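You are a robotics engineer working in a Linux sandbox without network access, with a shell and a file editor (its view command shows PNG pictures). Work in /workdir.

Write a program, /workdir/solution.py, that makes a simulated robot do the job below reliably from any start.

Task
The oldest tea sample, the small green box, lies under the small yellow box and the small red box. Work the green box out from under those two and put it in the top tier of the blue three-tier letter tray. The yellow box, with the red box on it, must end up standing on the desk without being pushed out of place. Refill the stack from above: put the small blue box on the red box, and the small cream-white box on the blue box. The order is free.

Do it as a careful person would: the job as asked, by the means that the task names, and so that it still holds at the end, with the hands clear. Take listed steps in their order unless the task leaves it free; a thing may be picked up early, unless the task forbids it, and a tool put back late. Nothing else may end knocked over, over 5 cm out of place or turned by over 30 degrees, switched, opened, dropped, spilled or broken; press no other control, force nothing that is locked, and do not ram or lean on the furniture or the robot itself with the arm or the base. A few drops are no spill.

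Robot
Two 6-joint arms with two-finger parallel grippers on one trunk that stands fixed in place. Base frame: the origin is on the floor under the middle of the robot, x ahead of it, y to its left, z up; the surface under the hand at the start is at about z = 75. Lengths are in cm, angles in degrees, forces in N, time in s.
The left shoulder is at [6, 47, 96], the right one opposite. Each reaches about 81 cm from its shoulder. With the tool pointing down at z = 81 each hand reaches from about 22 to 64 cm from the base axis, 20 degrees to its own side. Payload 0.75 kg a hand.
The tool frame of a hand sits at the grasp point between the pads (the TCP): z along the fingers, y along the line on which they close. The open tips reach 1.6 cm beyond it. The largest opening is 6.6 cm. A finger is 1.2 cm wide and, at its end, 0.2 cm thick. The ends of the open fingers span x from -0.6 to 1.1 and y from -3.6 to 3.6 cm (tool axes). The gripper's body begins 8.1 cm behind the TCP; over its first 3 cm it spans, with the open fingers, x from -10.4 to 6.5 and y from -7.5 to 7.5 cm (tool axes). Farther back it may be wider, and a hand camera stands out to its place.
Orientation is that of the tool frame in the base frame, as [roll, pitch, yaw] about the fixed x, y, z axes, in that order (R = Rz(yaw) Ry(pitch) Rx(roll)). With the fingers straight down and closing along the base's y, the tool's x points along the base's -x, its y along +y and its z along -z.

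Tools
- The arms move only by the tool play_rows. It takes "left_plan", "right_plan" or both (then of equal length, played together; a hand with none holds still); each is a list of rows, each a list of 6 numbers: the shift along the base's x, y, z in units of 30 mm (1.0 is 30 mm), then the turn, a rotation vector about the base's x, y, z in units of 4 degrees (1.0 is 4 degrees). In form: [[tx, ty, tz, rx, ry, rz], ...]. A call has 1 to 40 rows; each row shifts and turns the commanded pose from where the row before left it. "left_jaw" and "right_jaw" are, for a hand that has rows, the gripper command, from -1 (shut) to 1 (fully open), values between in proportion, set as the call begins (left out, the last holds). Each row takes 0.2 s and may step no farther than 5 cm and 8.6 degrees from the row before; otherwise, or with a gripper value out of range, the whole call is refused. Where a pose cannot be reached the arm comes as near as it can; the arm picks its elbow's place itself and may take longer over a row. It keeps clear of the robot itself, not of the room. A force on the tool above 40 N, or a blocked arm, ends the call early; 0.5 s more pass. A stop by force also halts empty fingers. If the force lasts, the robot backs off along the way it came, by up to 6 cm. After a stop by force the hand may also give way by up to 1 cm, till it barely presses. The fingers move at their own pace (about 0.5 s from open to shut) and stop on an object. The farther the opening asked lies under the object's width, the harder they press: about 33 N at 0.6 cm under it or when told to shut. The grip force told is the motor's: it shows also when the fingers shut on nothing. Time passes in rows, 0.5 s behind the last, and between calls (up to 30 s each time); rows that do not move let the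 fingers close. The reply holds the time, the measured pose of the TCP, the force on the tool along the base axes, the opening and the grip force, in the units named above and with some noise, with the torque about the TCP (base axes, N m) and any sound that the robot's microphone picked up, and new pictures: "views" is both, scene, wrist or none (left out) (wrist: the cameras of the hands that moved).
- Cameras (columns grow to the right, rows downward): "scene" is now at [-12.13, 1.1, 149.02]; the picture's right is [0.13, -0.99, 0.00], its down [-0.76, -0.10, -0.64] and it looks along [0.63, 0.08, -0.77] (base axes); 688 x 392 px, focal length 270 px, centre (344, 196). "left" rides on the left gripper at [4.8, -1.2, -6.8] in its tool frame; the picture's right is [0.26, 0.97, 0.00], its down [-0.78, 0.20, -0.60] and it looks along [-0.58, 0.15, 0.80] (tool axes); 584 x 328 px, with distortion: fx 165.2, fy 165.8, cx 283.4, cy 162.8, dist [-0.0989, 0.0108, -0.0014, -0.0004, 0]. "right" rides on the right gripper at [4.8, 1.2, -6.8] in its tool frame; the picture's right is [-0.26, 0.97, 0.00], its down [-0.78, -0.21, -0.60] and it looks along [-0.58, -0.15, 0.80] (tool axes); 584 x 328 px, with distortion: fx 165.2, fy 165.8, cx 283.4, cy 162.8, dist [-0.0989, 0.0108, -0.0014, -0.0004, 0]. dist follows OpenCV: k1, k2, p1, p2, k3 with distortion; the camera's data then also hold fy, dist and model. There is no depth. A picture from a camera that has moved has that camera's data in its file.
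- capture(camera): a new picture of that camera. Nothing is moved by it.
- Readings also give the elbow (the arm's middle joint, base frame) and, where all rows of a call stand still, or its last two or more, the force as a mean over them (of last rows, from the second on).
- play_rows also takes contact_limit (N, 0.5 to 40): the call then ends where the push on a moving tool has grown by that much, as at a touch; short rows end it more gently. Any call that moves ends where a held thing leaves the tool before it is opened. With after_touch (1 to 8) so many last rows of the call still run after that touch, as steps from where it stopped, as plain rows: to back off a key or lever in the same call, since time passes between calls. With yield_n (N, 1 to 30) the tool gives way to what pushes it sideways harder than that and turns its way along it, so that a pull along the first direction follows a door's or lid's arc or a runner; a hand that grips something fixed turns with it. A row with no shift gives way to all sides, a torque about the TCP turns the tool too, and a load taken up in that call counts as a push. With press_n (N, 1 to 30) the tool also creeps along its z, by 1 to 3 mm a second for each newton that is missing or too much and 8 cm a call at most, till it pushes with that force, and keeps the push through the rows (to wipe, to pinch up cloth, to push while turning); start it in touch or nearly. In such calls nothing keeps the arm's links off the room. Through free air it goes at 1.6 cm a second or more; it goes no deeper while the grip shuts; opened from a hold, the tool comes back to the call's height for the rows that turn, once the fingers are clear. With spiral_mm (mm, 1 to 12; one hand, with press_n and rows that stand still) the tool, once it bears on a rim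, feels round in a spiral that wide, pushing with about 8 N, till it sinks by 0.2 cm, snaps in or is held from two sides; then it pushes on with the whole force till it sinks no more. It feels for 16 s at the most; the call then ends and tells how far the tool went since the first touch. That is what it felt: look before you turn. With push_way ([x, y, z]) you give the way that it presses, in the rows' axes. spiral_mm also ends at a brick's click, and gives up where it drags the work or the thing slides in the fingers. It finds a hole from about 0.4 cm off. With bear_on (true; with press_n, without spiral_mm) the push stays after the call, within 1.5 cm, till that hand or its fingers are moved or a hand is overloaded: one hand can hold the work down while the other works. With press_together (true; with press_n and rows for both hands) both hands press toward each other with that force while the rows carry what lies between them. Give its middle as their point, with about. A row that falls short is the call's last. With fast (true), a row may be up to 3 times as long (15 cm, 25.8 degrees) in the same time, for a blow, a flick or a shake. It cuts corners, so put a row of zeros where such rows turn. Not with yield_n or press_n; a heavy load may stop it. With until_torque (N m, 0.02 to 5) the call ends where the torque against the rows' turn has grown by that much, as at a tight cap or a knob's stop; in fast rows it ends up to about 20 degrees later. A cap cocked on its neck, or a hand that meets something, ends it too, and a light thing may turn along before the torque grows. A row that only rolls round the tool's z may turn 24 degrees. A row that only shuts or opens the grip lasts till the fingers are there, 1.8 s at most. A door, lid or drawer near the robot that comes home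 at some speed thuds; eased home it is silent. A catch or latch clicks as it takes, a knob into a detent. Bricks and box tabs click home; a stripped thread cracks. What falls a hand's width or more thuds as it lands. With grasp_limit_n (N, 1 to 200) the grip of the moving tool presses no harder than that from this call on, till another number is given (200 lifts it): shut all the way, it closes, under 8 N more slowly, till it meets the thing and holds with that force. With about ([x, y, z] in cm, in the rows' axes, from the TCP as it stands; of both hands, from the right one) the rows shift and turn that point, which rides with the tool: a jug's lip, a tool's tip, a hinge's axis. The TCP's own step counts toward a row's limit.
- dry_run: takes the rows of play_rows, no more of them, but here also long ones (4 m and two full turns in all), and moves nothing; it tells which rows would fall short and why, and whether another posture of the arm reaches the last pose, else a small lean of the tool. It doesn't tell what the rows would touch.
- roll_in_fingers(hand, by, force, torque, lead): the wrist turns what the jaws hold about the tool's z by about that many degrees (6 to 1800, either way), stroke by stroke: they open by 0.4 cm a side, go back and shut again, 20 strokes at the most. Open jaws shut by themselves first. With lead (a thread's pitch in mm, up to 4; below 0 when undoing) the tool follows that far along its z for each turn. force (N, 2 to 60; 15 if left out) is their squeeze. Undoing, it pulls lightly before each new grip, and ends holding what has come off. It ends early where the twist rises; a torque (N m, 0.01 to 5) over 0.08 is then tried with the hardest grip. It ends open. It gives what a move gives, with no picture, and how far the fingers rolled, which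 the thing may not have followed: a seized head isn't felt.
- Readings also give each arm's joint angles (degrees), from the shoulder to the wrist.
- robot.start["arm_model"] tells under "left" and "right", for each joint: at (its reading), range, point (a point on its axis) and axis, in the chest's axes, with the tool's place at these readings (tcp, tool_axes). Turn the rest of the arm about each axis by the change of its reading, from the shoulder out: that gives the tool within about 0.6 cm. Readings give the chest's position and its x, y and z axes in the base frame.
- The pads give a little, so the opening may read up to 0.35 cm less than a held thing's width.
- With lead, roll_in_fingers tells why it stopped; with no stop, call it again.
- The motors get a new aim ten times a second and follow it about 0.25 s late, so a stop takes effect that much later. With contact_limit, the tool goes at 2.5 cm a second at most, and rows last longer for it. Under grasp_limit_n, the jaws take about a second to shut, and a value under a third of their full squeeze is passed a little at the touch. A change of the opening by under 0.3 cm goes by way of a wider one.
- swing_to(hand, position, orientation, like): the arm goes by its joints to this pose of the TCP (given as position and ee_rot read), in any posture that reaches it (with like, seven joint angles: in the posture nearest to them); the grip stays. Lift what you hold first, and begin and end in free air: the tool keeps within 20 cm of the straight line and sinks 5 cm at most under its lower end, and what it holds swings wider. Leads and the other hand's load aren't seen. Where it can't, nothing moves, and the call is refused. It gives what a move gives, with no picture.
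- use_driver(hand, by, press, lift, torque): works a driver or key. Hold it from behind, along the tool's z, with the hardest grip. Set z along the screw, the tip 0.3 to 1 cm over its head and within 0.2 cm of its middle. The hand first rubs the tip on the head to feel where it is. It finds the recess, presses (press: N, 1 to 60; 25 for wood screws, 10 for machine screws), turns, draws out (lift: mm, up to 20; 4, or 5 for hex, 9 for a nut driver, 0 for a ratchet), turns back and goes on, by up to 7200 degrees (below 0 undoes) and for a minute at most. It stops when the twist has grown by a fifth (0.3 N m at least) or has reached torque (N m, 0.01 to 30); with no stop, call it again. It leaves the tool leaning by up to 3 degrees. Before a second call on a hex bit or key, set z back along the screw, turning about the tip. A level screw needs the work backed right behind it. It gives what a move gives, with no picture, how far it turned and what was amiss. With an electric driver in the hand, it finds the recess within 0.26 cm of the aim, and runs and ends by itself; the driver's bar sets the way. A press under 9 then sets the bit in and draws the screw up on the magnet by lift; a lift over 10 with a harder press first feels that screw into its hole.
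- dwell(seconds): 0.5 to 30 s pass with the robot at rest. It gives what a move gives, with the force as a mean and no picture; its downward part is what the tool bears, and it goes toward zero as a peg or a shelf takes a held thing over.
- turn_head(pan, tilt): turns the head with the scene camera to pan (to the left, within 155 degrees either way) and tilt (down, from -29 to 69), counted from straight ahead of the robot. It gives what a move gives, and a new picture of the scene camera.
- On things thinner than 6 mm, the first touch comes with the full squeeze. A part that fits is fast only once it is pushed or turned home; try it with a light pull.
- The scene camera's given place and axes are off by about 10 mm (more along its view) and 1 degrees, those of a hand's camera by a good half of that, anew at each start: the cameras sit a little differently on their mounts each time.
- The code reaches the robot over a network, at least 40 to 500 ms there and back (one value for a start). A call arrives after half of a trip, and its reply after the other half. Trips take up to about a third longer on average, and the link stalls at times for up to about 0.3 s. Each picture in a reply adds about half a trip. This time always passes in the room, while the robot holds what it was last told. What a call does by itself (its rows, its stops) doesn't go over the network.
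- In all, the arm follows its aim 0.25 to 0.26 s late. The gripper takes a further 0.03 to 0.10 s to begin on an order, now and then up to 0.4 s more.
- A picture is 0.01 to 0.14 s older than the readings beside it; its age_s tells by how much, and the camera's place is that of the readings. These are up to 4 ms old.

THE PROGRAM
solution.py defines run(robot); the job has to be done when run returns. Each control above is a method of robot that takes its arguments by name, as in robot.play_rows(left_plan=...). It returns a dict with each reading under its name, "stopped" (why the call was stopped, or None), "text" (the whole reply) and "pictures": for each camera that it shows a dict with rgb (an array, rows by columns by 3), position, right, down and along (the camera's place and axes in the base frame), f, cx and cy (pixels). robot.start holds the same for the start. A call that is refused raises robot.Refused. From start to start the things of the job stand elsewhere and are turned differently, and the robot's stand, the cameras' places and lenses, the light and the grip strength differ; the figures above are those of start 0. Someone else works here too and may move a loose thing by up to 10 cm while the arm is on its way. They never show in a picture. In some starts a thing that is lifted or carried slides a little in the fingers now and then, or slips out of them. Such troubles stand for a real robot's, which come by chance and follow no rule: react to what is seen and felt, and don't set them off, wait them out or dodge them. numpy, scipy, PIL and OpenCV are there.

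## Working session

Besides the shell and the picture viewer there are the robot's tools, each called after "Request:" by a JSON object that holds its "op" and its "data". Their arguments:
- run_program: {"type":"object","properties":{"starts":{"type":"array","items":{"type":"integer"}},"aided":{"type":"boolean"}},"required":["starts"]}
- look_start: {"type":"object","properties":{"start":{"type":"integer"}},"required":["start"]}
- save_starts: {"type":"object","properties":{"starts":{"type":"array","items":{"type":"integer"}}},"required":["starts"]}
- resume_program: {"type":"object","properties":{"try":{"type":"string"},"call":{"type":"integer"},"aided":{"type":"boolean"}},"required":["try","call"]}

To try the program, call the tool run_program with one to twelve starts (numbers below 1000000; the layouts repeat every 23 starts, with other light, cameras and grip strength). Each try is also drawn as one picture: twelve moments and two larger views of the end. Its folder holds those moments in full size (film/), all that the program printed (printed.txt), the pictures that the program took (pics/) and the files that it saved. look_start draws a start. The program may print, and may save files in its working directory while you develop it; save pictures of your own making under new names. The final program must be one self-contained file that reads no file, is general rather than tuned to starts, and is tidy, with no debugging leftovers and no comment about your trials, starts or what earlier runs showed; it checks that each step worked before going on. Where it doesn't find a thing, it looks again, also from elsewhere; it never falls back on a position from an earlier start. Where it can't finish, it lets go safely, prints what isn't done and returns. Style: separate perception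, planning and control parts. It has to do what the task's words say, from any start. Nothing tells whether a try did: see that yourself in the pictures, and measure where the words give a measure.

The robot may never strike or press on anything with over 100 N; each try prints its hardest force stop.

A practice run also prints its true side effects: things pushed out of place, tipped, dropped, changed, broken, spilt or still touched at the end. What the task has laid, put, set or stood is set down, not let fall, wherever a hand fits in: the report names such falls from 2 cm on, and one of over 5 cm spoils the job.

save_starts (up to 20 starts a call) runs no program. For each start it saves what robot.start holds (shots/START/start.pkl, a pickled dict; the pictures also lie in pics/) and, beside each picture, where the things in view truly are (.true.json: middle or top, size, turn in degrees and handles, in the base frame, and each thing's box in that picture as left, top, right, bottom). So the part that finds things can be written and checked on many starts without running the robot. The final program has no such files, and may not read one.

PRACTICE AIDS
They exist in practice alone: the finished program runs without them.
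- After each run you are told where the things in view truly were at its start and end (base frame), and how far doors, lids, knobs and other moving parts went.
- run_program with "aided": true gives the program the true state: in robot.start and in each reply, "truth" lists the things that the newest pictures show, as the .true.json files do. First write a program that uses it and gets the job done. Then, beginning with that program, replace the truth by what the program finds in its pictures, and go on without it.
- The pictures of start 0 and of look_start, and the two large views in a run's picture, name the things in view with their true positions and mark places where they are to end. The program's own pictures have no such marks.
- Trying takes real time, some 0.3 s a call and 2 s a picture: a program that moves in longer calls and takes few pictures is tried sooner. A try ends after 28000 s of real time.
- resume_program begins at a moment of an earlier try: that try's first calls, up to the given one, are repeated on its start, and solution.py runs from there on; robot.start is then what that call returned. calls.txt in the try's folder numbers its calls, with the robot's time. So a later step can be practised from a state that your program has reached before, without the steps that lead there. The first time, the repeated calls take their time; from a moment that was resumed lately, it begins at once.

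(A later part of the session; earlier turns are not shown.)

```bash
cd /workdir && sed -n 420,530p src/b_perception.py; cat src/c_planning.py
```

```text
    def __getitem__(self, colour):
        return self.things[colour]

    def add(self, thing, on=None):
        self.things[thing.colour] = thing
        if on:
            self.group_of(on).append(thing.colour)
        else:
            self.groups.append([thing.colour])

    def add_pile(self, colours, pose, doubt):
        """Adds boxes that stand squarely on one another, the lowest at that pose."""
        for tier, colour in enumerate(colours):
            self.add(tea_box(colour, shifted(pose, 2 * BOX[2] * tier * UP), doubt), colours[0] if tier else None)

    def remove(self, colour):
        self.group_of(colour).remove(colour)
        self.groups = [group for group in self.groups if group]
        return self.things.pop(colour)

    def having(self, thing):
        """The world as it would be with that thing moved there."""
        world = copy.deepcopy(self)
        world.things[thing.colour] = thing
        return world

    def group_of(self, colour):
        return next(group for group in self.groups if colour in group)

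    def above(self, colour):
        """The colours of the boxes that stand on that one, from the bottom up."""
        group = self.group_of(colour)
        return group[group.index(colour) + 1:]

    def under(self, colour):
        """The colour of the thing that bears a box's middle; None for the desk."""
        foot = self[colour].place - (BOX[2] + 0.2) * UP
        return next((thing.colour for thing in self.placed(colour) if thing.distance(foot) < 0), None)

    def regroup(self):
        """Groups the boxes anew by what they are seen to stand on."""
        found = sorted(self.placed(), key=lambda thing: thing.place[2])
        for thing in found:
            base = self.under(thing.colour)
            self.add(self.remove(thing.colour), None if base == "tray" else base)

    def placed(self, *colours):
        """The things whose place is known, but for those named."""
        return [thing for colour, thing in self.things.items() if colour not in self.lost.union(colours)]

    def obstacles(self, *colours):
        """All that a hand must keep clear of, but for the things named."""
        return self.fixed + [thing for colour, thing in self.things.items() if colour not in colours]

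    def tracks(self, view, camera, group, blockers, slack):
        """Fits of a group about where it is believed to be, if enough of it should be in view."""
        things = [self[colour] for colour in group]
        guess = Guess(np.eye(4), slack * planar(*things[0].doubt), things[0].place)
        tracker = Tracker(view, camera, things, guess, blockers)
        if len(tracker.edges(np.zeros(12))[1]) >= 12:
            yield tracker.track()
            if slack > 1:
                yield tracker.track(np.zeros(12))

    def seek(self, view, camera, group, blockers):
        """The fit of a group anywhere on the desk or, failing that, on top of something else."""
        things = [self[colour] for colour in group]
        tops = [thing for thing in self.placed(*group) if not self.above(thing.colour) and "tray" not in group]
        return locate(view, camera, things, [DESKTOP], blockers) or locate(view, camera, things, tops, blockers)

    def fit_singly(self, view, camera, colours, hands):
        """Updates each of these boxes apart from its group, where enough of it shows."""
        for colour in colours:
            if match := best_match(self.tracks(view, camera, [colour], [PLATE, *self.placed(colour), *hands], 1.5)):
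                self.things[colour] = self[colour].moved(match.motion)

    def observe(self, view, camera, hands=(), sought=()):
        """Updates the things from one picture. The sought ones may be anywhere.

        Returns the colours seen, the camera's error and the doubt that is left about it."""
        plate = Tracker(view, camera, [PlateFront("dark", PLATE.pose, PLATE.parts)],
                        Guess(np.eye(4), planar(0.2, 0.2), PLATE.place), [*self.placed(), *hands]).track()
        found = {(): plate} if plate and plate.good else {}
        groups = {tuple(group): [PLATE, *self.placed(*group), *hands] for group in self.groups}
        for group, blockers in groups.items():
            if group[0] not in self.lost and (match := best_match(self.tracks(view, camera, group, blockers, 1))):
                found[group] = match
        motion, doubt = fuse(view, camera, found)
        # What was seen has told where the camera is, which helps with what was not.
        known = Guess(motion @ camera.pose, np.maximum(doubt, camera.sigma / 3), camera.pivot)
        for group, blockers in groups.items():
            match, wanted = found.get(group), set(group) & set(sought)
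            if (wanted or group[0] not in self.lost) and (not match or match.support < 0.8):
                match = best_match([match, *self.tracks(view, known, group, blockers, 2.5)])
            if wanted and (not match or match.support < 0.75):
                match = best_match([match, self.seek(view, known, group, blockers)], bias=1.5)
            if match:
                found[group] = match
        motion, doubt = fuse(view, camera, found)
        for group, match in found.items():
            away = np.linalg.norm(match.group.pivot[:2] - camera.pose[:2, 3]) + camera.pose[2, 3] - DESK
            self.lost -= set(group)
            for colour in group:
                self.things[colour] = self[colour].moved(match.motion)
                self[colour].doubt = (max(*match.doubt[:2], 0.2 + 0.008 * away),
                                      max(match.doubt[5], 1 + 0.03 * away))
        seen = {colour: match for group, match in found.items() for colour in group if colour not in match.missing}
        return seen, motion, doubt


# ======================================================================================
# Planning
# ======================================================================================

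SHOULDER = {"left": np.array([6.0, 47.0, 96.0]), "right": np.array([6.0, -47.0, 96.0])}
UPPER_ARM, FOREARM, HAND_LENGTH = 30.6, 30.0, 20.0
FOREARM_RADIUS = 3.0
LONGEST_REACH = 59.6        # from shoulder to wrist
LOWEST_ELBOW = 101.3        # the shoulder's joint ends there
TOO_DEAR = 9.0              # a plan that costs more is not carried out


def tool(position, azimuth, tilt):
    """A hand's pose: fingers down, then swung forward by tilt towards the azimuth."""
    return frame(position, rot([0, 0, azimuth]) @ rot([0, 180 - tilt, 0]))


def hand_points(opening):
    """Points on a hand's surface, in the tool frame."""
    depths = np.linspace(FINGER[0, 0], TIP, 13)
    x0, x1, y0, y1 = (np.interp(depths, FINGER[:, 0], column) for column in FINGER.T[1:])
    fingers = [np.c_[x, side * (opening / 2 + y), depths]
               for side in (-1, 1) for x in (x0, (x0 + x1) / 2, x1) for y in (y0, y1)]
    return np.vstack(fingers + [apply(part.pose, shell(part.parts[0][1])) for part in HOUSINGS])


SHOVING_GAP = 2.5
HAND_POINTS, SHOVING_POINTS = hand_points(OPEN), hand_points(SHOVING_GAP)


def clearance(poses, points, obstacles):
    """For each pose, the least distance between the points that ride on it and the obstacles."""
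    poses = np.asarray(poses)
    placed = points @ np.swapaxes(poses[..., :3, :3], -1, -2) + poses[..., None, :3, 3]
    return np.min([thing.distance(placed).min(-1) for thing in obstacles], axis=0)


def room_cost(room, wanted=2.5, least=0.6):
    """Nothing where there is ample room, more as it gets tight, and steeply more below the least."""
    return np.maximum(wanted - room, 0) ** 2 + 40 * np.maximum(least - room, 0)


class Limb:
    """An arm as the planner knows it: its reach, and how its hand lies off its readings."""

    def __init__(self, side):
        self.side = side
        self.error = np.zeros(6)    # a shift in the base frame, a turn in the tool frame

    def as_read(self, poses):
        """The readings at which the hand would truly have these poses."""
        poses = np.array(poses)
        poses[..., :3, 3] -= self.error[:3]
        poses[..., :3, :3] = poses[..., :3, :3] @ rot(-self.error[3:])
        return poses

    def linkage(self, reads):
        """For these readings: the level axis on which shoulder and elbow turn, the elbow, the wrist."""
        shoulder = SHOULDER[self.side]
        out = reads[..., :3, 3] - HAND_LENGTH * reads[..., :3, 2] - shoulder
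        span = np.linalg.norm(out, axis=-1, keepdims=True)
        axis = unit(np.cross(UP, out))
        along = np.minimum((span ** 2 + UPPER_ARM ** 2 - FOREARM ** 2) / (2 * span), UPPER_ARM)
        elbow = (along * out + np.sqrt(UPPER_ARM ** 2 - along ** 2) * np.cross(out, axis)) / span
        return axis, shoulder + elbow, shoulder + out

    def posture(self, poses):
        """For each pose: the reach to spare (cm; negative also near a joint's stop) and the bend
        of the wrist (degrees; a nearly straight wrist is ill controlled)."""
        reads = self.as_read(poses)
        axis, elbow, wrist = self.linkage(reads)
        span = np.linalg.norm(wrist - SHOULDER[self.side], axis=1)
        forearm = unit(wrist - elbow)
        turn = np.stack([np.cross(axis, forearm), axis, forearm], 1) @ reads[:, :3, :3]
        bend = np.degrees(np.arccos(np.clip(turn[:, 2, 2], -1, 1)))
        roll = np.degrees(np.arctan2(turn[:, 1, 2], turn[:, 0, 2]))
        spin = np.degrees(np.arctan2(turn[:, 2, 1], -turn[:, 2, 0]))
        joints = np.min([118 - bend, 130 - abs(roll), 165 - abs(spin)], axis=0) / 5
        return np.min([LONGEST_REACH - span, span - 22, elbow[:, 2] - LOWEST_ELBOW, joints], axis=0), bend

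    def forearm_room(self, poses, obstacles):
        """For each pose, the least distance between the forearm and the obstacles."""
        _, elbow, wrist = self.linkage(self.as_read(poses))
        points = np.linspace(elbow, wrist, 12)
        return np.min([thing.distance(points).min(0) for thing in obstacles], axis=0) - FOREARM_RADIUS

    def cost(self, poses):
        """For each pose, how awkward it is for the arm."""
        spare, bend = self.posture(poses)
        return (0.5 * room_cost(spare, 1.8, 0) + (np.maximum(5 - spare, 0) / 5) ** 2
                + (np.maximum(30 - bend, 0) / 15) ** 2)

    def sweep(self, start, end, pace):
        """Poses from start to end, turning the way round that keeps the wrist off its stop."""
        yaws = []
        for pose in (start, end):
            out = pose[:3, 3] - HAND_LENGTH * pose[:3, 2] - SHOULDER[self.side]
            azimuth = np.degrees(np.arctan2(out[1], out[0]))
            yaws.append(azimuth + wrap(heading(pose) - azimuth))
        turn = yaws[1] - yaws[0]
        step = difference(start, stepped(end, [0, 0, 0, 0, 0, -turn]))
        count = int(max(np.linalg.norm(step[:3]), (np.linalg.norm(step[3:]) + abs(turn)) / 2) / pace) + 1
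        return [stepped(stepped(start, step * share), [0, 0, 0, 0, 0, turn * share])
                for share in np.arange(1, count + 1) / count]

    def route(self, start, goal, points, obstacles, pace):
        """Poses from start to goal: up or back, across and down, no farther out than clear passage needs."""
        best = np.inf, None
        rises = (0, 3, 6, 10, 15)
        for way in sorted(itertools.product((0, 6), rises, rises), key=sum):
            if best[0] < 0.03 * sum(way):
                break
            first, last = offset(start, way[0], 0, way[1]), offset(goal, 0, 0, way[2])
            across = self.sweep(first, last, pace)
            room = min(clearance([first] + across, points, obstacles).min(),
                       self.forearm_room(across, obstacles).min())
            overreach = max(0, -self.posture([first] * any(way[:2]) + across)[0].min())
            cost = room_cost(room, 3.5) + 4 * overreach + 0.03 * sum(way)
            if cost < best[0] and not (way[0] and self.scrapes(start, first, points, obstacles)):
                best = cost, between(start, first, pace) + across + between(last, goal, pace)
        return best[1]

    @staticmethod
    def scrapes(start, end, points, obstacles):
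        """Whether the straight way leads the hand closer to anything that it is close to."""
        path = [start] + between(start, end, 1.0)
        rooms = np.array([clearance(path, points, [thing]) for thing in obstacles])
        return (rooms.min(1) < np.minimum(rooms[:, 0] - 0.05, 2)).any()


@dataclass
class Goal:
    """Where a box may be set down: its poses on a base (None for the desk), and their costs."""
    base: str
    poses: np.ndarray
    hovers: np.ndarray      # the box's pose just before each set-down
    costs: np.ndarray

    def origin(self, world):
        return world[self.base].pose if self.base else np.eye(4)


def on_box(base):
    """On top of a box, in line with it as far as the arm allows."""
    turns = np.array([0, -8, 8, -16, 16, -24, 24])
    poses = np.array([level((0, 0, 2 * BOX[2]), flip + turn) for flip in (0, 180) for turn in turns])
    return Goal(base, poses, frame(3.5 * UP) @ poses, np.tile(np.abs(turns) / 8, 2))


def in_tray():
    """On the floor of the top tier. Far out, the box may touch down with its far edge first."""
    options = []
    for yaw, pitch in itertools.product(range(0, 360, 10), (0, 4, 8, 12)):
        turn = rot([0, 0, yaw]) @ rot([0, pitch, 0])
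        extent = np.abs(turn) @ BOX
        for place in itertools.product(np.arange(-7, 7.1), np.arange(-10, 10.1)):
            room = (TIER[:2] - 0.4 - extent[:2] - np.abs(place)).min()
            if room > 1.2:
                options.append((frame((*place, TOP_FLOOR + extent[2]), turn),
                                level((*place, TOP_RIM + BOX[2] + 2.0), yaw), room_cost(room) + (pitch / 10) ** 2))
    return Goal("tray", *map(np.array, zip(*options)))


def on_desk(world, colour, keep_free):
    """On a free part of the desk, from which the box is easily taken up again."""
    middle = np.array([37.0, world["tray"].place[1] - 10, DESK + BOX[2]])
    ways = itertools.product(range(-10, 11, 2), range(-4, 21, 2), (-20, 0, 20, 160, 180, 200))
    poses = np.array([level(middle + (x, y, 0), yaw) for x, y, yaw in ways])
    room = clearance(poses, BOX_POINTS, world.obstacles(colour) + keep_free)
    costs = room_cost(room, 6.0, 2.5) / 4 + np.linalg.norm(poses[:, :3, 3] - middle, axis=1) / 20
    return Goal(None, poses, frame(3.5 * UP) @ poses, costs)


def plan_set_down(limb, grip, goal, world, colour):
    """The cheapest of the goal's poses for a box with that pose in the hand: its cost and index."""
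    hands, hovers = (goal.origin(world) @ poses @ inverse(grip) for poses in (goal.poses, goal.hovers))
    bounds = goal.costs + np.maximum(limb.cost(hands), limb.cost(hovers))
    obstacles = world.obstacles(colour, None if goal.base == "tray" else goal.base)
    order = np.argsort(bounds)[:1200]
    best = np.inf, None
    for chunk in (order[first:first + 60] for first in range(0, len(order), 60)):
        if bounds[chunk[0]] > min(best[0] - 0.15, TOO_DEAR) and best[1] is not None:
            break
        costs = bounds[chunk] + room_cost(clearance(hands[chunk], HAND_POINTS, obstacles), wanted=2.2)
        if costs.min() < best[0]:
            best = costs.min(), chunk[costs.argmin()]
    return best


@dataclass
class Grasp:
    """A way to take a box by its long sides, from one end (flip 0) or from the other (180)."""
    flip: float
    tilt: float
    back: float     # of the TCP from the box's middle, towards the hand
    up: float
    lean: float     # of the way in

    def pose(self, box, distance=0.0):
        """The hand's pose that far out on its way in."""
        out = distance * rot([0, -self.lean, 0])[:, 2]
        return box.pose @ level((0, 0, 0), self.flip) @ tool(out + (-self.back, 0, self.up), 0, self.tilt)

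    def grip(self):
        """The box's pose in the hand."""
        return inverse(tool((-self.back, 0, self.up), 0, self.tilt))

    def entry(self, top=BOX[2]):
        """How far out the fingertips stand just clear of that height over the box's middle."""
        lowest = apply(inverse(self.grip()), HAND_POINTS)[:, 2].min()
        return (top + 0.8 - lowest) / np.cos(np.radians(self.lean))


def plan_grasp(limbs, world, colour, goal, failed=()):
    """The cheapest way to take a box so that it can be set down at the goal: cost, limb, grasp.

    Grasps that are turned like one of the failed poses of a hand cost more."""
    box, obstacles = world[colour], world.obstacles(colour)
    options = []
    for flip, tilt, back, up in itertools.product((0, 180), range(-20, 51, 10), (-1, 0.5, 1.5, 2.2), (0.7, 1.4)):
        grasp = Grasp(flip, tilt, back, up, tilt / 2)
        path = [grasp.pose(box, distance) for distance in (0, 3, 7)]
        own = (room_cost(clearance(path, HAND_POINTS, obstacles).min(), least=0.9) + ((tilt - 35) / 40) ** 2
               + 0.1 * (back - np.sin(np.radians(tilt))) ** 2 + 0.3 * (up - 0.7)
               + sum(np.linalg.norm(difference(pose, path[0])[3:]) < 15 for pose in failed))
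        options += [(own + limb.cost(path).max() + room_cost(limb.forearm_room(path, obstacles).min()), limb, grasp)
                    for limb in limbs]
    best, set_downs = (TOO_DEAR, None, None), {}
    for cost, limb, grasp in sorted(options, key=lambda option: option[0]):
        if cost > best[0] - 0.1:
            break
        key = limb.side, grasp.tilt, grasp.back, grasp.up
        if key not in set_downs:
            set_downs[key] = plan_set_down(limb, grasp.grip(), goal, world, colour)[0]
        if cost + set_downs[key] < best[0]:
            best = cost + set_downs[key], limb, grasp
    return best


def plan_shove(limbs, world, colour, goal, lane=()):
    """How to slide a box that is hemmed in, or in a lane that must be free, to where it can be taken.

    Returns the limb, the hand's pose with its tips on the box, and the shift; None if there is no way."""
    box, obstacles = world[colour], world.obstacles(colour)
    shifts = np.array([length * rot([0, 0, azimuth])[:, 0]
                       for length in (3, 4.5, 6, 8, 10, 13) for azimuth in range(0, 360, 15)])
    paths = np.array([[shifted(box.pose, share * shift) for share in np.linspace(0, 1, 8)] for shift in shifts])
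    rooms = clearance(paths, BOX_POINTS, obstacles)
    costs = 0.3 * np.linalg.norm(shifts, axis=1) + 0.1 * np.maximum(7 - rooms[:, -1], 0) ** 2
    costs[rooms.min(1) < min(rooms[0, 0] - 0.1, 1.5)] = np.inf
    costs[paths[:, -1, 1, 3] < min(world["tray"].place[1] - TIER[1], box.place[1] - 0.1)] = np.inf
    if len(lane):
        costs += [room_cost(box.at(pose).distance(lane).min(), 3.0, 2.0) for pose in paths[:, -1]]
    for index in np.argsort(costs)[:12]:
        shift = shifts[index]
        if costs[index] > 2 * TOO_DEAR or goal and plan_grasp(limbs, world.having(box.at(paths[index, -1])), colour, goal)[0] > 5:
            continue
        options = []
        for limb, azimuth, tilt in itertools.product(limbs, range(0, 360, 15), (0, 15, 30)):
            hand = tool(box.place + BOX[2] * UP - unit(shift), azimuth, tilt) @ frame((0, 0, -TIP))
            path = [shifted(hand, way) for way in (5 * UP, 0, shift / 2, shift)]
            room = min(clearance(path, SHOVING_POINTS, obstacles).min(), limb.forearm_room(path, obstacles).min())
            options.append((room_cost(room) + limb.cost(path).max() + (tilt / 30) ** 2
                            + abs(hand[:3, 1] @ unit(shift)), limb, hand))
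        cost, limb, hand = min(options, key=lambda option: option[0])
        if cost < TOO_DEAR:
            return limb, hand, shift
    return None


def plan_vantages(limb, pose, nearest, points, obstacles, merit):
    """Three poses about the given one, at least so far behind it, from which a hand may look; the best first."""
    ways = np.array(list(itertools.product(nearest + np.arange(0, 19, 3), (-10, -6, 0, 6, 10), (0, 3))))
    poses = np.array([offset(pose, *way) for way in ways])
    room = np.minimum(clearance(poses, points, obstacles), limb.forearm_room(poses, obstacles))
    costs = (limb.cost(poses) + room_cost(room, 2.5, 1.0) + 0.1 * np.linalg.norm(ways, axis=1)
             + 0.2 * np.maximum(-10 - poses[:, 1, 3], 0) - [merit(pose) for pose in poses])
    for _ in range(3):
        best = costs.argmin()
        yield poses[best]
        costs += 3 * (np.linalg.norm(ways - ways[best], axis=1) < 5)
```

```bash
cd /workdir && cat src/d_control.py dev_tail.py shows.py
```

```text
# ======================================================================================
# Control
# ======================================================================================

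ROW = np.repeat([3.0, 4.0], 3)      # what 1.0 in a row stands for
STILL = [0.0] * 6
SOFTNESS = np.array([0.39, 0.2])    # degrees by which shoulder and elbow trail their aim for each N m
SQUEEZE = 15.0                      # N; the fingers' full force can crush a box


class Trouble(Exception):
    """A step did not work out."""


class Slipped(Trouble):
    """What a hand held has left it."""

    def __init__(self, arm):
        super().__init__(f"the {arm.held.colour} box slipped out of the {arm.side} hand")
        self.arm = arm


class Arm(Limb):
    """One arm. Its poses are true ones, as far as its camera has told them from its readings."""

    def __init__(self, robot, side):
        super().__init__(side)
        self.robot = robot
        self.partner = None
        self.note(robot.start)
        self.view = View(robot.start["pictures"][side])     # its camera's latest picture
        self.mount = inverse(self.read) @ self.view.stated
        self.calibrated = False
        self.doubt = spread(0.7, 3.0)
        self.load = []      # the box in the fingers and any that stands on it, in the tool frame

    def note(self, reply):
        turn = Rotation.from_euler("xyz", reply[self.side + "_ee_rot"], degrees=True)
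        self.read = frame(reply[self.side + "_position"], turn.as_matrix())
        self.opening = reply[self.side + "_width"]
        self.force = np.array(reply.get(self.side + "_mean force", reply[self.side + "_wrist_force"]))

    @property
    def pose(self):
        return frame(self.read[:3, 3] + self.error[:3], self.read[:3, :3] @ rot(self.error[3:]))

    @property
    def held(self):
        return self.load[0] if self.load else None

    @property
    def gripping(self):
        return 2 * BOX[1] - 0.7 < self.opening < 2 * BOX[1] + 0.25

    def holding_at(self, pose):
        """The hand's pose that gives the held box this pose."""
        return pose @ inverse(self.held.pose)

    def parts(self):
        return hand_parts(self.pose, self.opening) + [box.moved(self.pose) for box in self.load]

    def points(self):
        return np.vstack([HAND_POINTS] + [apply(box.pose, BOX_POINTS) for box in self.load])

    def miss(self, target):
        """How far the hand is from the target: distance and angle."""
        step = difference(self.pose, target)
        return np.linalg.norm(step[:3]), np.linalg.norm(step[3:])

    # ---- its camera

    def snap(self):
        self.view = View(self.send([STILL] * 2, views="wrist")["pictures"][self.side])

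    def camera(self):
        return Guess(self.pose @ self.mount, self.doubt, self.pose[:3, 3])

    def correct(self, motion, doubt):
        """Takes in what a picture has told of the hand's true pose."""
        pose = motion @ self.pose
        self.error = np.r_[pose[:3, 3] - self.read[:3, 3], rotvec(self.read[:3, :3].T @ pose[:3, :3])]
        self.doubt = np.maximum(doubt, spread(0.1, 0.4))

    # ---- friction: shoulder and elbow stay put till their aim leads them by enough

    def angles(self, read):
        axis, elbow, wrist = self.linkage(read)
        links = np.array([elbow - SHOULDER[self.side], wrist - elbow])
        upper, fore = np.degrees(np.arctan2(links @ np.cross(axis, UP), links[:, 2]))
        return np.array([upper, fore - upper])

    def lead(self):
        """How far the aims of shoulder and elbow now lead them, as their torques tell."""
        axis, elbow, wrist = self.linkage(self.read)
        return -SOFTNESS * (np.cross(wrist - [SHOULDER[self.side], elbow], self.force) @ axis) / 100

    def lead_needed(self, read, turn):
        """The lead at which shoulder and elbow turn on that way."""
        reach = np.linalg.norm((self.linkage(read)[2] - SHOULDER[self.side])[:2])
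        return SOFTNESS * np.where(turn > 0, (0.6 + 0.03 * reach, 1.4), (-0.8 - 0.06 * reach, -1.9))

    def aim(self, read, lead):
        """The command that leads the joints by so much; never one that would stretch the arm straight."""
        axis, elbow, _ = self.linkage(read)
        shoulder, elbow = (twist(np.r_[0, 0, 0, angle * axis], pivot)
                           for angle, pivot in zip(lead, (SHOULDER[self.side], elbow)))
        aim = shoulder @ elbow @ read
        out = self.linkage(aim)[2] - SHOULDER[self.side]
        return shifted(aim, unit(out) * min(0, LONGEST_REACH + 0.4 - np.linalg.norm(out)))

    # ---- moving

    def send(self, rows, **options):
        try:
            reply = self.robot.play_rows(**{self.side + "_plan": rows}, **options)
        except self.robot.Refused as refusal:
            raise Trouble(f"the {self.side} arm refused a move: {refusal}") from None
        for arm in (self, self.partner):
            arm.note(reply)
        for arm in (self, self.partner):
            if arm.load and not arm.gripping:
                raise Slipped(arm)
        return reply

    def follow(self, aims, **options):
        """Plays the steps between the aims; returns whether they were stopped early."""
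        rows = [(difference(*pair) / ROW).tolist() for pair in itertools.pairwise(aims)] + [STILL] * 2
        for first in range(0, len(rows), 40):
            reply = self.send(rows[first:first + 40], **options)
            if reply["stopped"] or "out of reach" in reply["text"]:
                self.send([STILL] * 3)
                return True
        return False

    def play(self, poses):
        """Moves through the poses, counting from where the hand is and making up for friction.

        Returns whether it was stopped early."""
        path, lead = [self.read] + list(self.as_read(poses)), self.lead()
        aims = [self.aim(self.read, lead)]
        for before, after in itertools.pairwise(path):
            turn = self.angles(after) - self.angles(before)
            last, lead = lead, np.where(np.abs(turn) > 0.06, self.lead_needed(after, turn), lead)
            if np.abs(lead - last).max() > 0.4:
                aims.append(self.aim(before, lead))
            aims.append(self.aim(after, lead))
            step = difference(before, after)
            growth = spread(0.02, 0.07) * (np.linalg.norm(step[:3]) + np.linalg.norm(step[3:]) / 2)
            self.doubt = np.minimum(self.doubt + growth, spread(0.7, 3.0))
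        return self.follow(aims)

    def move(self, target, pace=2.0, within=0.3, tries=3):
        """Moves straight to the target and makes up what the soft joints leave short."""
        stops = 0
        for _ in range(tries):
            stops += self.play(between(self.pose, target, pace))
            distance, angle = self.miss(target)
            if stops > 1 or (distance < within and angle < 6 * within):
                return

    def feel_to(self, target, within=0.25):
        """Moves to the target in stages so short that the soft joints can't press hard on anything.

        Returns False where something holds the hand back."""
        stages = between(self.pose, target, 1.9)
        for stage in stages:
            self.move(stage, pace=0.6, within=within if stage is stages[-1] else 0.45, tries=2)
            if self.miss(stage)[0] > 0.75:
                return False
        return True

    def touch_down(self, target):
        """Sinks a little past the target, till something bears the hand, and stops pressing on it.

        Returns whether anything does."""
        for depth in (0.4, 0.9, 1.4):
            self.move(shifted(target, -depth * UP), pace=0.4, tries=1)
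            short = self.pose[2, 3] - target[2, 3] + depth
            if short > 0.25:
                self.follow([self.read, shifted(self.read, short * UP)])
                return True
        return False

    def slide(self, shift, force):
        """Moves over a level surface while pressing down on it."""
        path = [self.read] + between(self.read, shifted(self.read, shift), 0.4)
        self.follow(path, press_n=force, push_way=[0, 0, -1])

    def set_jaw(self, opening):
        self.send([STILL] * 6, grasp_limit_n=SQUEEZE, **{self.side + "_jaw": 2 * opening / OPEN - 1})


# ---- development logging
import pickle, time, traceback
np.set_printoptions(precision=2, suppress=True, linewidth=220)
LOG = []; CALLS = []
import builtins
def print(*a):
    with open('trace.txt', 'a') as f: builtins.print(*a, file=f)
    if not str(a[0]).startswith(('  ', 'LOOK', '>')): builtins.print(*a)
def _desc(P):
    return '(%.2f %.2f %.2f az%.1f t%.1f)' % (*P[:3, 3], heading(P), np.degrees(np.arcsin(-P[2, 0])))
class _Robot:
    def __init__(s, robot):
        s.robot, s.start, s.Refused, s.n, s.last = robot, robot.start, robot.Refused, 0, robot.start
    def __getattr__(s, name):
        def call(**kw):
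            s.n += 1; s.last = getattr(s.robot, name)(**kw)
            for k, v in s.last.items():
                if v and (k in ('stopped', 'heard') or 'out of reach' in k): print('  !! #%d' % s.n, k[:12], str(v)[:170])
            CALLS.append((name, kw, {k: v for k, v in s.last.items() if k not in ('pictures',)}))
            return s.last
        return call
_why = ['']
_play = Arm.play
def _play2(self, poses):
    try:
        return _play(self, poses)
    finally:
        r = self.robot.last; d = difference(poses[-1], self.pose)
        print('  #%d t%.0f %s n%d to %s miss %s %s F%s w%.2f %s %s' % (self.robot.n, r['time_s'], self.side[0], len(poses), _desc(poses[-1]), d[:3], d[3:].round(1), self.force.round(0), self.opening, "", _why[0])); _why[0] = ''
Arm.play = _play2
_jaw = Arm.set_jaw
def _jaw2(self, opening):
    p = self.pose; _jaw(self, opening)
    print('  #%d jaw %s %.1f -> w%.2f moved %s F%s' % (self.robot.n, self.side[0], opening, self.opening, difference(p, self.pose), self.force.round(0)), self.robot.last[self.side + '_gripper_force'])
Arm.set_jaw = _jaw2
_init = View.__init__
def _init2(self, picture):
    _init(self, picture); self.picture = picture
View.__init__ = _init2
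_observe = World.observe
def _observe2(self, view, camera, blockers=(), sought=()):
    import copy
    before = copy.deepcopy(self); t0 = time.process_time()
    out = _observe(self, view, camera, blockers, sought)
    LOG.append(dict(picture=view.picture, camera=camera, blockers=blockers, sought=sought, before=before, after=copy.deepcopy(self), motion=out[1], seen=list(out[0]), depth=view.free_depth.astype('f2'), n=_JOB[0].robot.n,
                    held=[b.moved(out[1] @ a.pose) for a in _JOB[0].arms for b in a.load if np.allclose(a.pose[:3, 3], camera.pivot)], hand=[(a.pose, a.mount, a.opening) for a in _JOB[0].arms if np.allclose(a.pose[:3, 3], camera.pivot)]))
    print('LOOK %d #%d' % (len(LOG) - 1, _JOB[0].robot.n), difference(frame(camera.pivot), out[1] @ frame(camera.pivot)), ' '.join('%s[s%.2f n%d %.1f %.1f %.0f]' % (g[0], out[0][g[0]].support, out[0][g[0]].seen, *self[g[0]].place[:2], heading(self[g[0]].pose)) for g in self.groups if g[0] in out[0]), 'cpu %.1f' % (time.process_time() - t0))
    return out
World.observe = _observe2
_singly = World.fit_singly
def _singly2(self, view, camera, colours, hands):
    _singly(self, view, camera, colours, hands)
    if 'yellow' in colours: builtins.print('pair', *[(self[c].place - _JOB[0].home[:3, 3])[:2] for c in colours])
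    print('   singly', *[(c, self[c].place[:2], round(heading(self[c].pose))) for c in colours])
World.fit_singly = _singly2
_refit = refit_load
def refit_load(view, mount, boxes):
    out = _refit(view, mount, boxes)
    print('   held', boxes[0].colour, None if out is boxes else difference(boxes[0].pose, out[0].pose))
    return out
def _trace(cls, name):
    f = getattr(cls, name)
    def g(self, *a, **k):
        print('>', name, *[x.side if isinstance(x, Arm) else x if isinstance(x, (str, Grasp)) else '' for x in a])
        try:
            return f(self, *a, **k)
        except Trouble as t:
            if not hasattr(t, 'told'): print('> TROUBLE', name, t); t.told = 1
            raise
    setattr(cls, name, g)
for _n in [n for n, f in vars(Job).items() if callable(f) and n not in ('__init__', 'hands', 'look', 'overlook', 'travel', 'park', 'sight', 'next_step', 'obstacles', 'stands_right', 'face_front', 'attempt', 'goal_of', 'aside', 'release', 'line_up', 'looks_at', 'let_go') and not isinstance(f, staticmethod)]:
    _trace(Job, _n)
_JOB = []
_jinit = Job.__init__
def _jinit2(self, robot):
    _JOB[:] = [self]; _jinit(self, robot)
Job.__init__ = _jinit2
_run = run
def _plain(x):
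    if isinstance(x, World): return ('World', {k: _plain(v) for k, v in x.things.items()}, x.groups, x.lost)
    if isinstance(x, Thing): return ('Thing', type(x).__name__, x.colour, x.pose, x.parts, x.doubt)
    if isinstance(x, Guess): return ('Guess', x.pose, x.sigma, x.pivot)
    if isinstance(x, list): return [_plain(v) for v in x]
    return x
def run(robot):
    LOG.clear(); CALLS[:] = [('start', {}, {k: v for k, v in robot.start.items() if k != 'pictures'})]
    try:
        _run(_Robot(robot))
    except Exception:
        print('  ', traceback.format_exc()); print('CRASH', traceback.format_exc().strip().splitlines()[-1])
    finally:
        import gzip
        pickle.dump(CALLS, open('calls.pkl', 'wb'))
        pickle.dump([{k: _plain(v) for k, v in e.items()} for e in LOG], gzip.open('looks.pkl.gz', 'wb', 1))
from show import *
ims=[]
for a in sys.argv[1:]:
    run,ks=a.split(':'); L=load(run)
    for k in map(int,ks.split(',')): ims.append(overlay(L[k],L[k]['after'],L[k]['motion'],L[k]['seen'],f'{run[4:]} {k} #{L[k]["n"]}'))
sheet(ims,'view/s.png',3 if len(ims)>4 else 2)
```

```bash
cd /workdir && cat src/e_task.py
```

```text
# ======================================================================================
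# The job
# ======================================================================================

# What each box is to stand on in the end, in the order of work; None is the stack's place on the desk.
BASES = {"green": "tray", "yellow": None, "red": "yellow", "blue": "red", "white": "blue"}
# How far a box of the stack may stand off its place, and be turned.
TOLERANCES = {"yellow": (1.1, 12), "red": (0.8, 12), "blue": (1.5, 30), "white": (1.5, 30)}
PARKED = {"left": tool((32, 31, 107), 0, 0), "right": tool((30, -33, 107), 0, 0)}
LOOKOUTS = [("right", tool((34, -9, 101), 0, -5)), ("right", tool((36, -16, 99), 50, 15)),
            ("right", tool((25, 3, 99), 0, 45)), ("right", tool((50, -7, 108), 25, 45)),
            ("left", tool((34, 8, 103), -40, 15))]
HOLD = Grasp(0, -10, -0.5, 1.7, 0)      # of the yellow box, from above, astride the red one
PULL = Grasp(0, 50, 2.5, 1.7, 4)        # of the green box, from the front
EASE = np.array([3.8, 0, 2.0])          # how far the upper boxes are eased off the green one
# The green box's way out from under them, first along the desk and then up: shift and yaw.
WAY_OUT = [level((0, 0, 0.35), 0), level((0, 3, 0.35), 4), level((0, 7.8, 0.35), 14)]
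WAY_UP = [level((-0.3, 8.3, 4.8), 17), level((-5, 8.3, 8.3), 17)]
MOST_STEPS, MOST_TROUBLES = 60, 14


class Job:
    def __init__(self, robot):
        self.robot = robot
        self.arms = self.holder, self.puller = [Arm(robot, side) for side in HANDS]
        self.holder.partner, self.puller.partner = self.puller, self.holder
        self.world = World()
        for pile in (("green", "yellow", "red"), ("blue",), ("white",)):
            self.world.add_pile(pile, frame((0, 0, DESK + BOX[2])), (1.0, 5.0))
        self.world.add(letter_tray(frame((0, 0, DESK))))
        self.world.lost = set(self.world.things)
        self.home = None        # the pose of the stack's lowest box
        self.done = set()       # boxes that were seen to stand where they belong
        self.checked = False    # whether all was looked over since the last box was set down
        self.failed_grasps = {colour: [] for colour in BASES}

    # ---- looking

    def look(self, arm, *sought):
        """Updates the hand, its load and the world from the hand's camera; returns what was seen."""
        arm.snap()
        if arm.load:
            arm.view.mask_hand(arm.mount, arm.opening)
            arm.load = refit_load(arm.view, arm.mount, arm.load)
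        arm.view.mask_hand(arm.mount, arm.opening, arm.load)
        seen, motion, doubt = self.world.observe(arm.view, arm.camera(), arm.partner.parts(), sought)
        arm.correct(motion, doubt)
        return set(seen)

    def overlook(self, *sought):
        """Updates the world from the head's camera; returns what was seen."""
        view = View(self.robot.turn_head(pan=0, tilt=52)["pictures"]["scene"])
        camera = Guess(view.stated, spread(1.0, 1.0), view.stated[:3, 3])
        return set(self.world.observe(view, camera, self.holder.parts() + self.puller.parts(), sought)[0])

    def sight(self, arm, colour):
        """Looks at a box that must be where it is believed to be."""
        if colour not in self.look(arm):
            self.world.lost.update(self.world.group_of(colour))
            raise Trouble(f"the {colour} box is not seen where it was")

    def looks_at(self, arm, colours, pose, nearest=-6):
        """Looks at these things from one vantage about the pose after another, yielding what is seen."""
        def merit(hand):
            return min(arm.view.extent(hand @ arm.mount, self.world[colour], [PLATE] + self.world.placed(colour))
                       for colour in colours) ** 0.5

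        arm.view.mask_hand(arm.mount, arm.opening, arm.load)
        for vantage in plan_vantages(arm, pose, nearest, arm.points(), self.obstacles(arm),
                                     lambda hand: min(merit(hand), 7)):
            self.travel(arm, vantage)
            yield self.look(arm)

    def calibrate(self, arm):
        """Finds the camera's true place on the hand; against another background if need be."""
        mount = calibrate(arm.view, arm.mount, arm.opening)
        if mount is None:
            arm.move(stepped(arm.pose, [1, 2 * np.sign(arm.pose[1, 3]), 0, 0, 0, 15]), tries=1)
            arm.snap()
            raise Trouble(f"the {arm.side} camera does not show its fingertips clearly")
        arm.mount, arm.calibrated = mount, True

    def search(self, colours):
        """Looks for these things with the head's camera, and then closer with the hands'."""
        world, unsure, sought = self.world, set(colours), self.world.lost.intersection(colours)
        for arm in self.arms:
            if not arm.load:
                self.park(arm)
        far_off = {colour for colour in unsure - sought if world.under(colour) == "tray"} | {"tray"}
        unseen = unsure - self.overlook(*sought)
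        for side, lookout in LOOKOUTS:
            arm = self.arms[HANDS.index(side)]
            if arm.load or not unseen | (unsure - far_off):
                continue
            if not arm.partner.load:
                self.park(arm.partner)
            if clearance([lookout], HAND_POINTS, self.obstacles(arm))[0] > 2:
                self.travel(arm, lookout)
                seen = self.look(arm, *(sought & unsure))
                unseen, unsure = unseen - seen, unsure - seen
        if unseen:
            world.lost |= unseen
            for colour in sorted(unseen) if self.home is not None else ():
                world.add(world.remove(colour))
            raise Trouble("not found: " + ", ".join(sorted(unseen)))
        world.regroup()
        if self.home is None:
            self.home = level(world["green"].place, wrap(heading(world["green"].pose), 180))
            world.fixed.append(CLUTTER.moved(frame(self.home[:3, 3])))
        self.done = {colour for colour in BASES.keys() & world.things.keys()
                     if self.stands_right(colour, 2 if colour in self.done else 1)}

    def stands_right(self, colour, leniency=1):
        """Whether the box, as last seen, stands where it belongs."""
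        base = BASES[colour]
        if self.world.under(colour) != base or base == "tray":
            return self.world.under(colour) == base
        distance, angle = TOLERANCES[colour]
        off = inverse(self.world[base].pose if base else self.home) @ self.world[colour].pose
        return np.linalg.norm(off[:2, 3]) < distance * leniency and abs(wrap(heading(off), 180)) < angle

    def check(self):
        self.search(self.world.things)
        self.checked = True

    # ---- moving

    def obstacles(self, arm):
        return [DESKTOP] + self.world.obstacles() + arm.partner.parts()

    def travel(self, arm, goal):
        """Takes the hand to about that pose, round or over what is in the way."""
        for _ in range(3):
            stopped = arm.play(arm.route(arm.pose, goal, arm.points(), self.obstacles(arm), 3.0))
            if arm.miss(goal)[0] < (2 if stopped else 4):
                return
        raise Trouble(f"the {arm.side} arm did not get through")

    def park(self, arm):
        if arm.miss(PARKED[arm.side])[0] > 4:
            self.travel(arm, PARKED[arm.side])

    def withdraw(self, arm):
        """Opens the hand and lifts it from around whatever stands between its fingers."""
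        if arm.opening < OPEN - 0.2:
            arm.set_jaw(OPEN)
        for _ in range(3):
            arm.move(offset(arm.pose, 0.3, 0, 3.5), pace=1.0, tries=1)

    def line_up(self, arm, colour, grasp, entry):
        """Comes in towards a grasp, looking as it goes, and ends in line with the box."""
        arm.move(grasp.pose(self.world[colour], entry + 5.5), within=0.6)
        self.look(arm)
        for distance in (entry + 2.3, entry, entry, entry):
            arm.move(grasp.pose(self.world[colour], distance), within=0.12 if distance == entry else 0.6)
            self.sight(arm, colour)
            off = inverse(grasp.pose(self.world[colour], distance)) @ arm.pose
            if distance == entry and abs(off[1, 3]) < 0.12 and np.linalg.norm(rotvec(off[:3, :3])) < 2:
                return

    def take(self, arm, colour, grasp):
        """Lines up with the box, slides the fingers down both its sides, and shuts them."""
        world = self.world
        pile = [colour] + world.above(colour)
        entry = grasp.entry((2 * len(pile) - 1) * BOX[2])
        self.line_up(arm, colour, grasp, entry)
        box = world[colour]
        if arm.feel_to(grasp.pose(box)):
            arm.set_jaw(0)
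        if not arm.gripping:
            arm.set_jaw(OPEN)
            arm.move(grasp.pose(box, entry + 3), pace=1.0, tries=2)
            world[world.group_of(colour)[0]].doubt = (1.0, 8.0)
            raise Trouble(f"the fingers did not get round the {colour} box")
        # The fingers have centred and squared the box; its depth and pitch are as they were.
        grip = inverse(arm.pose) @ box.pose @ level((0, 0, 0), grasp.flip)
        pitch = rotvec(grip[:3, :3] @ grasp.grip()[:3, :3].T)[1]
        grip = frame(grip[:3, 3] * (1, 0, 1), rot([0, pitch, 0]) @ grasp.grip()[:3, :3])
        into_hand = grip @ inverse(box.pose @ level((0, 0, 0), grasp.flip))
        arm.load = [world.remove(member).moved(into_hand) for member in pile]
        arm.load[0] = arm.held.at(grip)
        self.done.difference_update(pile)

    def release(self, arm, pose, doubt):
        """Counts the hand's load as standing on its own again, at about that pose."""
        self.world.add_pile([box.colour for box in arm.load], pose, doubt)
        arm.load, self.checked = [], False

    def lower(self, arm, rest, height):
        """Lowers the held box till it stands at the pose, on a face that high, and lets go of it."""
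        above, target = arm.pose, arm.holding_at(rest)
        if not (arm.feel_to(shifted(target, UP), within=0.2) and arm.touch_down(target)):
            arm.move(above, pace=1.0, tries=2)
            raise Trouble(f"the {arm.held.colour} box did not touch down where it should")
        self.release(arm, level((*rest[:2, 3], height + BOX[2]), heading(rest)), (0.5, 3.0))
        arm.set_jaw(OPEN)

    def inspect(self, arm, colour):
        """Makes sure that a box which was just set down, and any on it, stands where it belongs."""
        world = self.world
        pile = [colour] + world.above(colour)
        wanted = {*pile, BASES[colour]} - {None, "tray"}
        for seen in self.looks_at(arm, wanted, arm.pose):
            if wanted <= seen:
                world.fit_singly(arm.view, arm.camera(), pile, arm.partner.parts())
                world.regroup()
                self.done.update(filter(self.stands_right, pile))
                if self.done.issuperset(pile):
                    return
        world.lost.update(world.group_of(colour))
        raise Trouble(f"the {colour} box is not seen where it was set down")

    def lose_load(self, arm):
        """Notes that the hand's load has fallen, most likely straight down."""
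        pose, colours = arm.pose @ arm.held.pose, [box.colour for box in arm.load]
        self.release(arm, level((*pose[:2, 3], DESK + BOX[2]), heading(pose)), (1.5, 10.0))
        self.world.lost.update(colours)
        other = arm.partner
        if other.load and (other.pose @ other.held.pose)[2, 3] < DESK + BOX[2] + 1:
            self.lose_load(other)

    # ---- the steps

    def face_front(self, colour):
        """A box looks the same from both ends: takes the end towards the robot as its back."""
        box = self.world[colour]
        self.world.things[colour] = box.at(level(box.place, wrap(heading(box.pose), 180)))
        return self.world[colour]

    def stand_by(self):
        """Brings the right hand in front of the stack, and has it take its bearings there."""
        pose = PULL.pose(self.face_front("green"), 8) @ frame((0, 0, -6))
        if self.puller.miss(pose)[0] > 3:
            self.travel(self.puller, pose)
            self.look(self.puller)

    def ease(self):
        """Takes the yellow box, with the red one on it, and holds it just clear of what it stood on."""
        world, holder, puller = self.world, self.holder, self.puller
        yellow, green = self.face_front("yellow"), self.face_front("green")
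        on_green = world.under("yellow") == "green"
        if on_green:
            hands = green.pose @ np.array(WAY_OUT + WAY_UP) @ inverse(PULL.grip())
            lane = np.vstack([apply(hand, HAND_POINTS) for hand in hands])
            for colour in ("blue", "white"):
                if world[colour].distance(lane).min() < 1.2:
                    return self.shove(colour, None, lane)
            self.stand_by()
        else:
            self.park(puller)
        self.travel(holder, HOLD.pose(yellow, HOLD.entry(3 * BOX[2]) + 5.5))
        self.take(holder, "yellow", HOLD)
        stood = holder.pose @ holder.held.pose
        if on_green and np.linalg.norm(stood[:2, 3] - self.home[:2, 3]) < 1.5:
            self.home = level((*stood[:2, 3], DESK + BOX[2]), heading(stood))
        holder.move(shifted(holder.pose, EASE * UP), pace=0.5, within=0.25, tries=2)

    def pull(self):
        """Slides the green box out sideways from under the held ones, and lifts it."""
        holder, puller = self.holder, self.puller
        aloft = self.home @ frame(2 * BOX[2] * UP + EASE)
        for _ in range(3):
            holder.move(holder.holding_at(aloft), pace=0.7, within=0.2)
            self.look(holder)
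            if holder.miss(holder.holding_at(aloft))[0] < 0.6:
                break
        self.stand_by()
        self.take(puller, "green", PULL)
        stood = puller.pose @ puller.held.pose
        out = (inverse(self.home) @ stood)[1, 3]
        origin = stood if out < 1.5 else self.home
        last = stood
        for station in [station for station in WAY_OUT if station[1, 3] > out - 1.5] + WAY_UP:
            puller.move(puller.holding_at(origin @ station), pace=0.7, within=0.3)
            if puller.miss(puller.holding_at(origin @ station))[0] > 1.2:
                puller.move(puller.holding_at(last), pace=0.7)
                self.release(puller, last, (1.0, 5.0))
                raise Trouble("the green box does not come free")
            if station[2, 3] < 1:
                last = origin @ station @ frame(-station[2, 3] * UP)

    def restore(self):
        """Sets the yellow box, with the red one on it, down where the stack stood."""
        holder = self.holder
        self.look(holder)
        hover = holder.holding_at(shifted(self.home, 3 * UP))
        if holder.miss(hover)[0] > 6:
            self.travel(holder, hover)
        holder.move(hover, pace=0.7, tries=2)
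        self.lower(holder, self.home, DESK)
        self.withdraw(holder)
        self.inspect(holder, "yellow")

    def shove(self, colour, goal, lane=()):
        """Slides a box over the desk with the fingertips on its top."""
        world = self.world
        plan = plan_shove(self.arms, world, colour, goal, lane)
        if plan is None:
            world.lost.add(colour)
            raise Trouble(f"there is no way to get at the {colour} box")
        arm, hand, shift = plan
        hand = inverse(world[colour].pose) @ hand
        self.park(arm.partner)
        self.travel(arm, shifted(world[colour].pose @ hand, 7 * UP))
        arm.set_jaw(SHOVING_GAP)
        for height in (7, 2):
            arm.move(shifted(world[colour].pose @ hand, height * UP))
            self.sight(arm, colour)
        arm.move(world[colour].pose @ hand, pace=0.5, tries=1)
        start = arm.pose
        arm.slide(shift, 3)
        went = difference(start, arm.pose)[:3] * (1, 1, 0)
        world.things[colour] = tea_box(colour, shifted(world[colour].pose, went), (1.5, 10.0))
        arm.move(shifted(arm.pose, 7 * UP), tries=1)
        arm.set_jaw(OPEN)
        self.sight(arm, colour)

    def goal_of(self, colour):
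        return in_tray() if BASES[colour] == "tray" else on_box(BASES[colour])

    def aside(self, colour):
        return on_desk(self.world, colour, [tea_box("yellow", self.home)])

    def transfer(self, colour, goal):
        """Takes a box to the goal. One that is awkward to take is first moved to a better place."""
        world, failed = self.world, self.failed_grasps[colour]
        cost, arm, grasp = plan_grasp(self.arms, world, colour, goal, failed)
        if cost > 5:
            aside = self.aside(colour)
            detour = plan_grasp(self.arms, world, colour, aside, failed)
            if detour[0] < cost - 3:
                (cost, arm, grasp), goal = detour, aside
        if arm is None:
            return self.shove(colour, goal)
        self.park(arm.partner)
        failed.append(grasp.pose(world[colour]))
        self.travel(arm, grasp.pose(world[colour], grasp.entry() + 5.5))
        self.take(arm, colour, grasp)
        failed.pop()
        arm.move(shifted(arm.pose, 4 * UP), pace=1.0, tries=1)
        self.put(arm, goal)

    def put(self, arm, goal):
        """Carries the held box to the goal, lines it up there by sight, and sets it down."""
        world, colour = self.world, arm.held.colour

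        def plan():
            cost, index = plan_set_down(arm, arm.held.pose, goal, world, colour)
            if cost > TOO_DEAR + 5:
                raise Trouble(f"the {arm.side} hand can't set the {colour} box down there")
            return goal.origin(world) @ goal.poses[index], arm.holding_at(goal.origin(world) @ goal.hovers[index])

        if not arm.partner.load:
            self.park(arm.partner)
        for nearest in {"tray": (13, 5), None: ()}.get(goal.base, (-6,)):
            if not any(goal.base in seen for seen in self.looks_at(arm, [goal.base], plan()[1], nearest)):
                world.lost.update(world.group_of(goal.base))
                raise Trouble(f"the place for the {colour} box is not seen where it was")
        if goal.base is None:
            self.travel(arm, plan()[1])
        for _ in range(3):
            arm.move(plan()[1], within=0.4, tries=2)
            self.look(arm)
            rest, hover = plan()
            if arm.miss(hover)[0] < 1.5:
                break
        self.lower(arm, rest, world[goal.base].levels[1] if goal.base else DESK)
        arm.move(hover, pace=1.0, tries=2)
        if goal.base == BASES[colour]:
            self.inspect(arm, colour)

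    def deliver(self, arm):
        """Puts the held box in its own place; failing that, on the desk, to be taken anew."""
        colour = arm.held.colour
        try:
            if BASES[colour] in self.world.lost or BASES[colour] not in self.done | {"tray"}:
                raise Trouble(f"the place for the {colour} box is not ready")
            self.put(arm, self.goal_of(colour))
        except Slipped:
            raise
        except Trouble:
            if not arm.load:
                raise
            self.put(arm, self.aside(colour))

    # ---- the order of work

    def next_step(self):
        """What is to be done next, going by what is known now; None when all is done."""
        world, holder, puller = self.world, self.holder, self.puller
        for arm in self.arms:
            if not arm.calibrated:
                return partial(self.calibrate, arm)
            if not arm.load and arm.opening < OPEN - 0.2:
                return partial(self.withdraw, arm)
        if holder.load and holder.held.colour == "yellow":
            if "green" in world.lost:
                return partial(self.search, ["green"])
            in_the_way = not puller.load and clearance([self.home], BOX_POINTS, [world["green"]])[0] < 0.5
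            return self.pull if in_the_way else self.restore
        for arm in self.arms:
            if arm.load:
                return partial(self.deliver, arm)
        if world.lost:
            return partial(self.search, world.things if self.home is None else world.lost)
        for colour in BASES:
            if colour not in self.done:
                pile = [colour] + world.above(colour)
                if "yellow" in pile and set(world.above("yellow")) <= {"red"} & self.done:
                    return self.ease
                if len(pile) > 1:
                    return partial(self.transfer, pile[-1], self.aside(pile[-1]))
                return partial(self.transfer, colour, self.goal_of(colour))
        return None if self.checked else self.check

    def attempt(self, step):
        """Takes one step; returns whether it went well."""
        try:
            step()
            return True
        except Trouble as trouble:
            print(trouble)
            if isinstance(trouble, Slipped):
                self.lose_load(trouble.arm)
            return False

    def let_go(self, arm):
        """Sets the hand's load down on whatever is below it, and opens the hand."""
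        if arm.load:
            pose = arm.pose @ arm.held.pose
            place = self.home if arm.held.colour == "yellow" else pose
            below = level((*place[:2, 3], DESK + BOX[2]), heading(pose))
            arm.move(arm.holding_at(shifted(below, (pose[2, 3] - below[2, 3]) * UP)), pace=0.7)
            arm.feel_to(arm.holding_at(below))
            self.release(arm, arm.pose @ arm.held.pose, (1.0, 5.0))
            self.withdraw(arm)

    def work(self):
        troubles = 0
        for _ in range(MOST_STEPS):
            if troubles >= MOST_TROUBLES or (step := self.next_step()) is None:
                break
            troubles += not self.attempt(step)
        for action, arm in itertools.product((self.let_go, self.park), self.arms):
            self.attempt(partial(action, arm))
        for colour, base in BASES.items():
            if colour not in self.done - self.world.lost:
                print(f"Not done: the {colour} box does not stand on the {base or 'desk'}.")


def run(robot):
    Job(robot).work()
```

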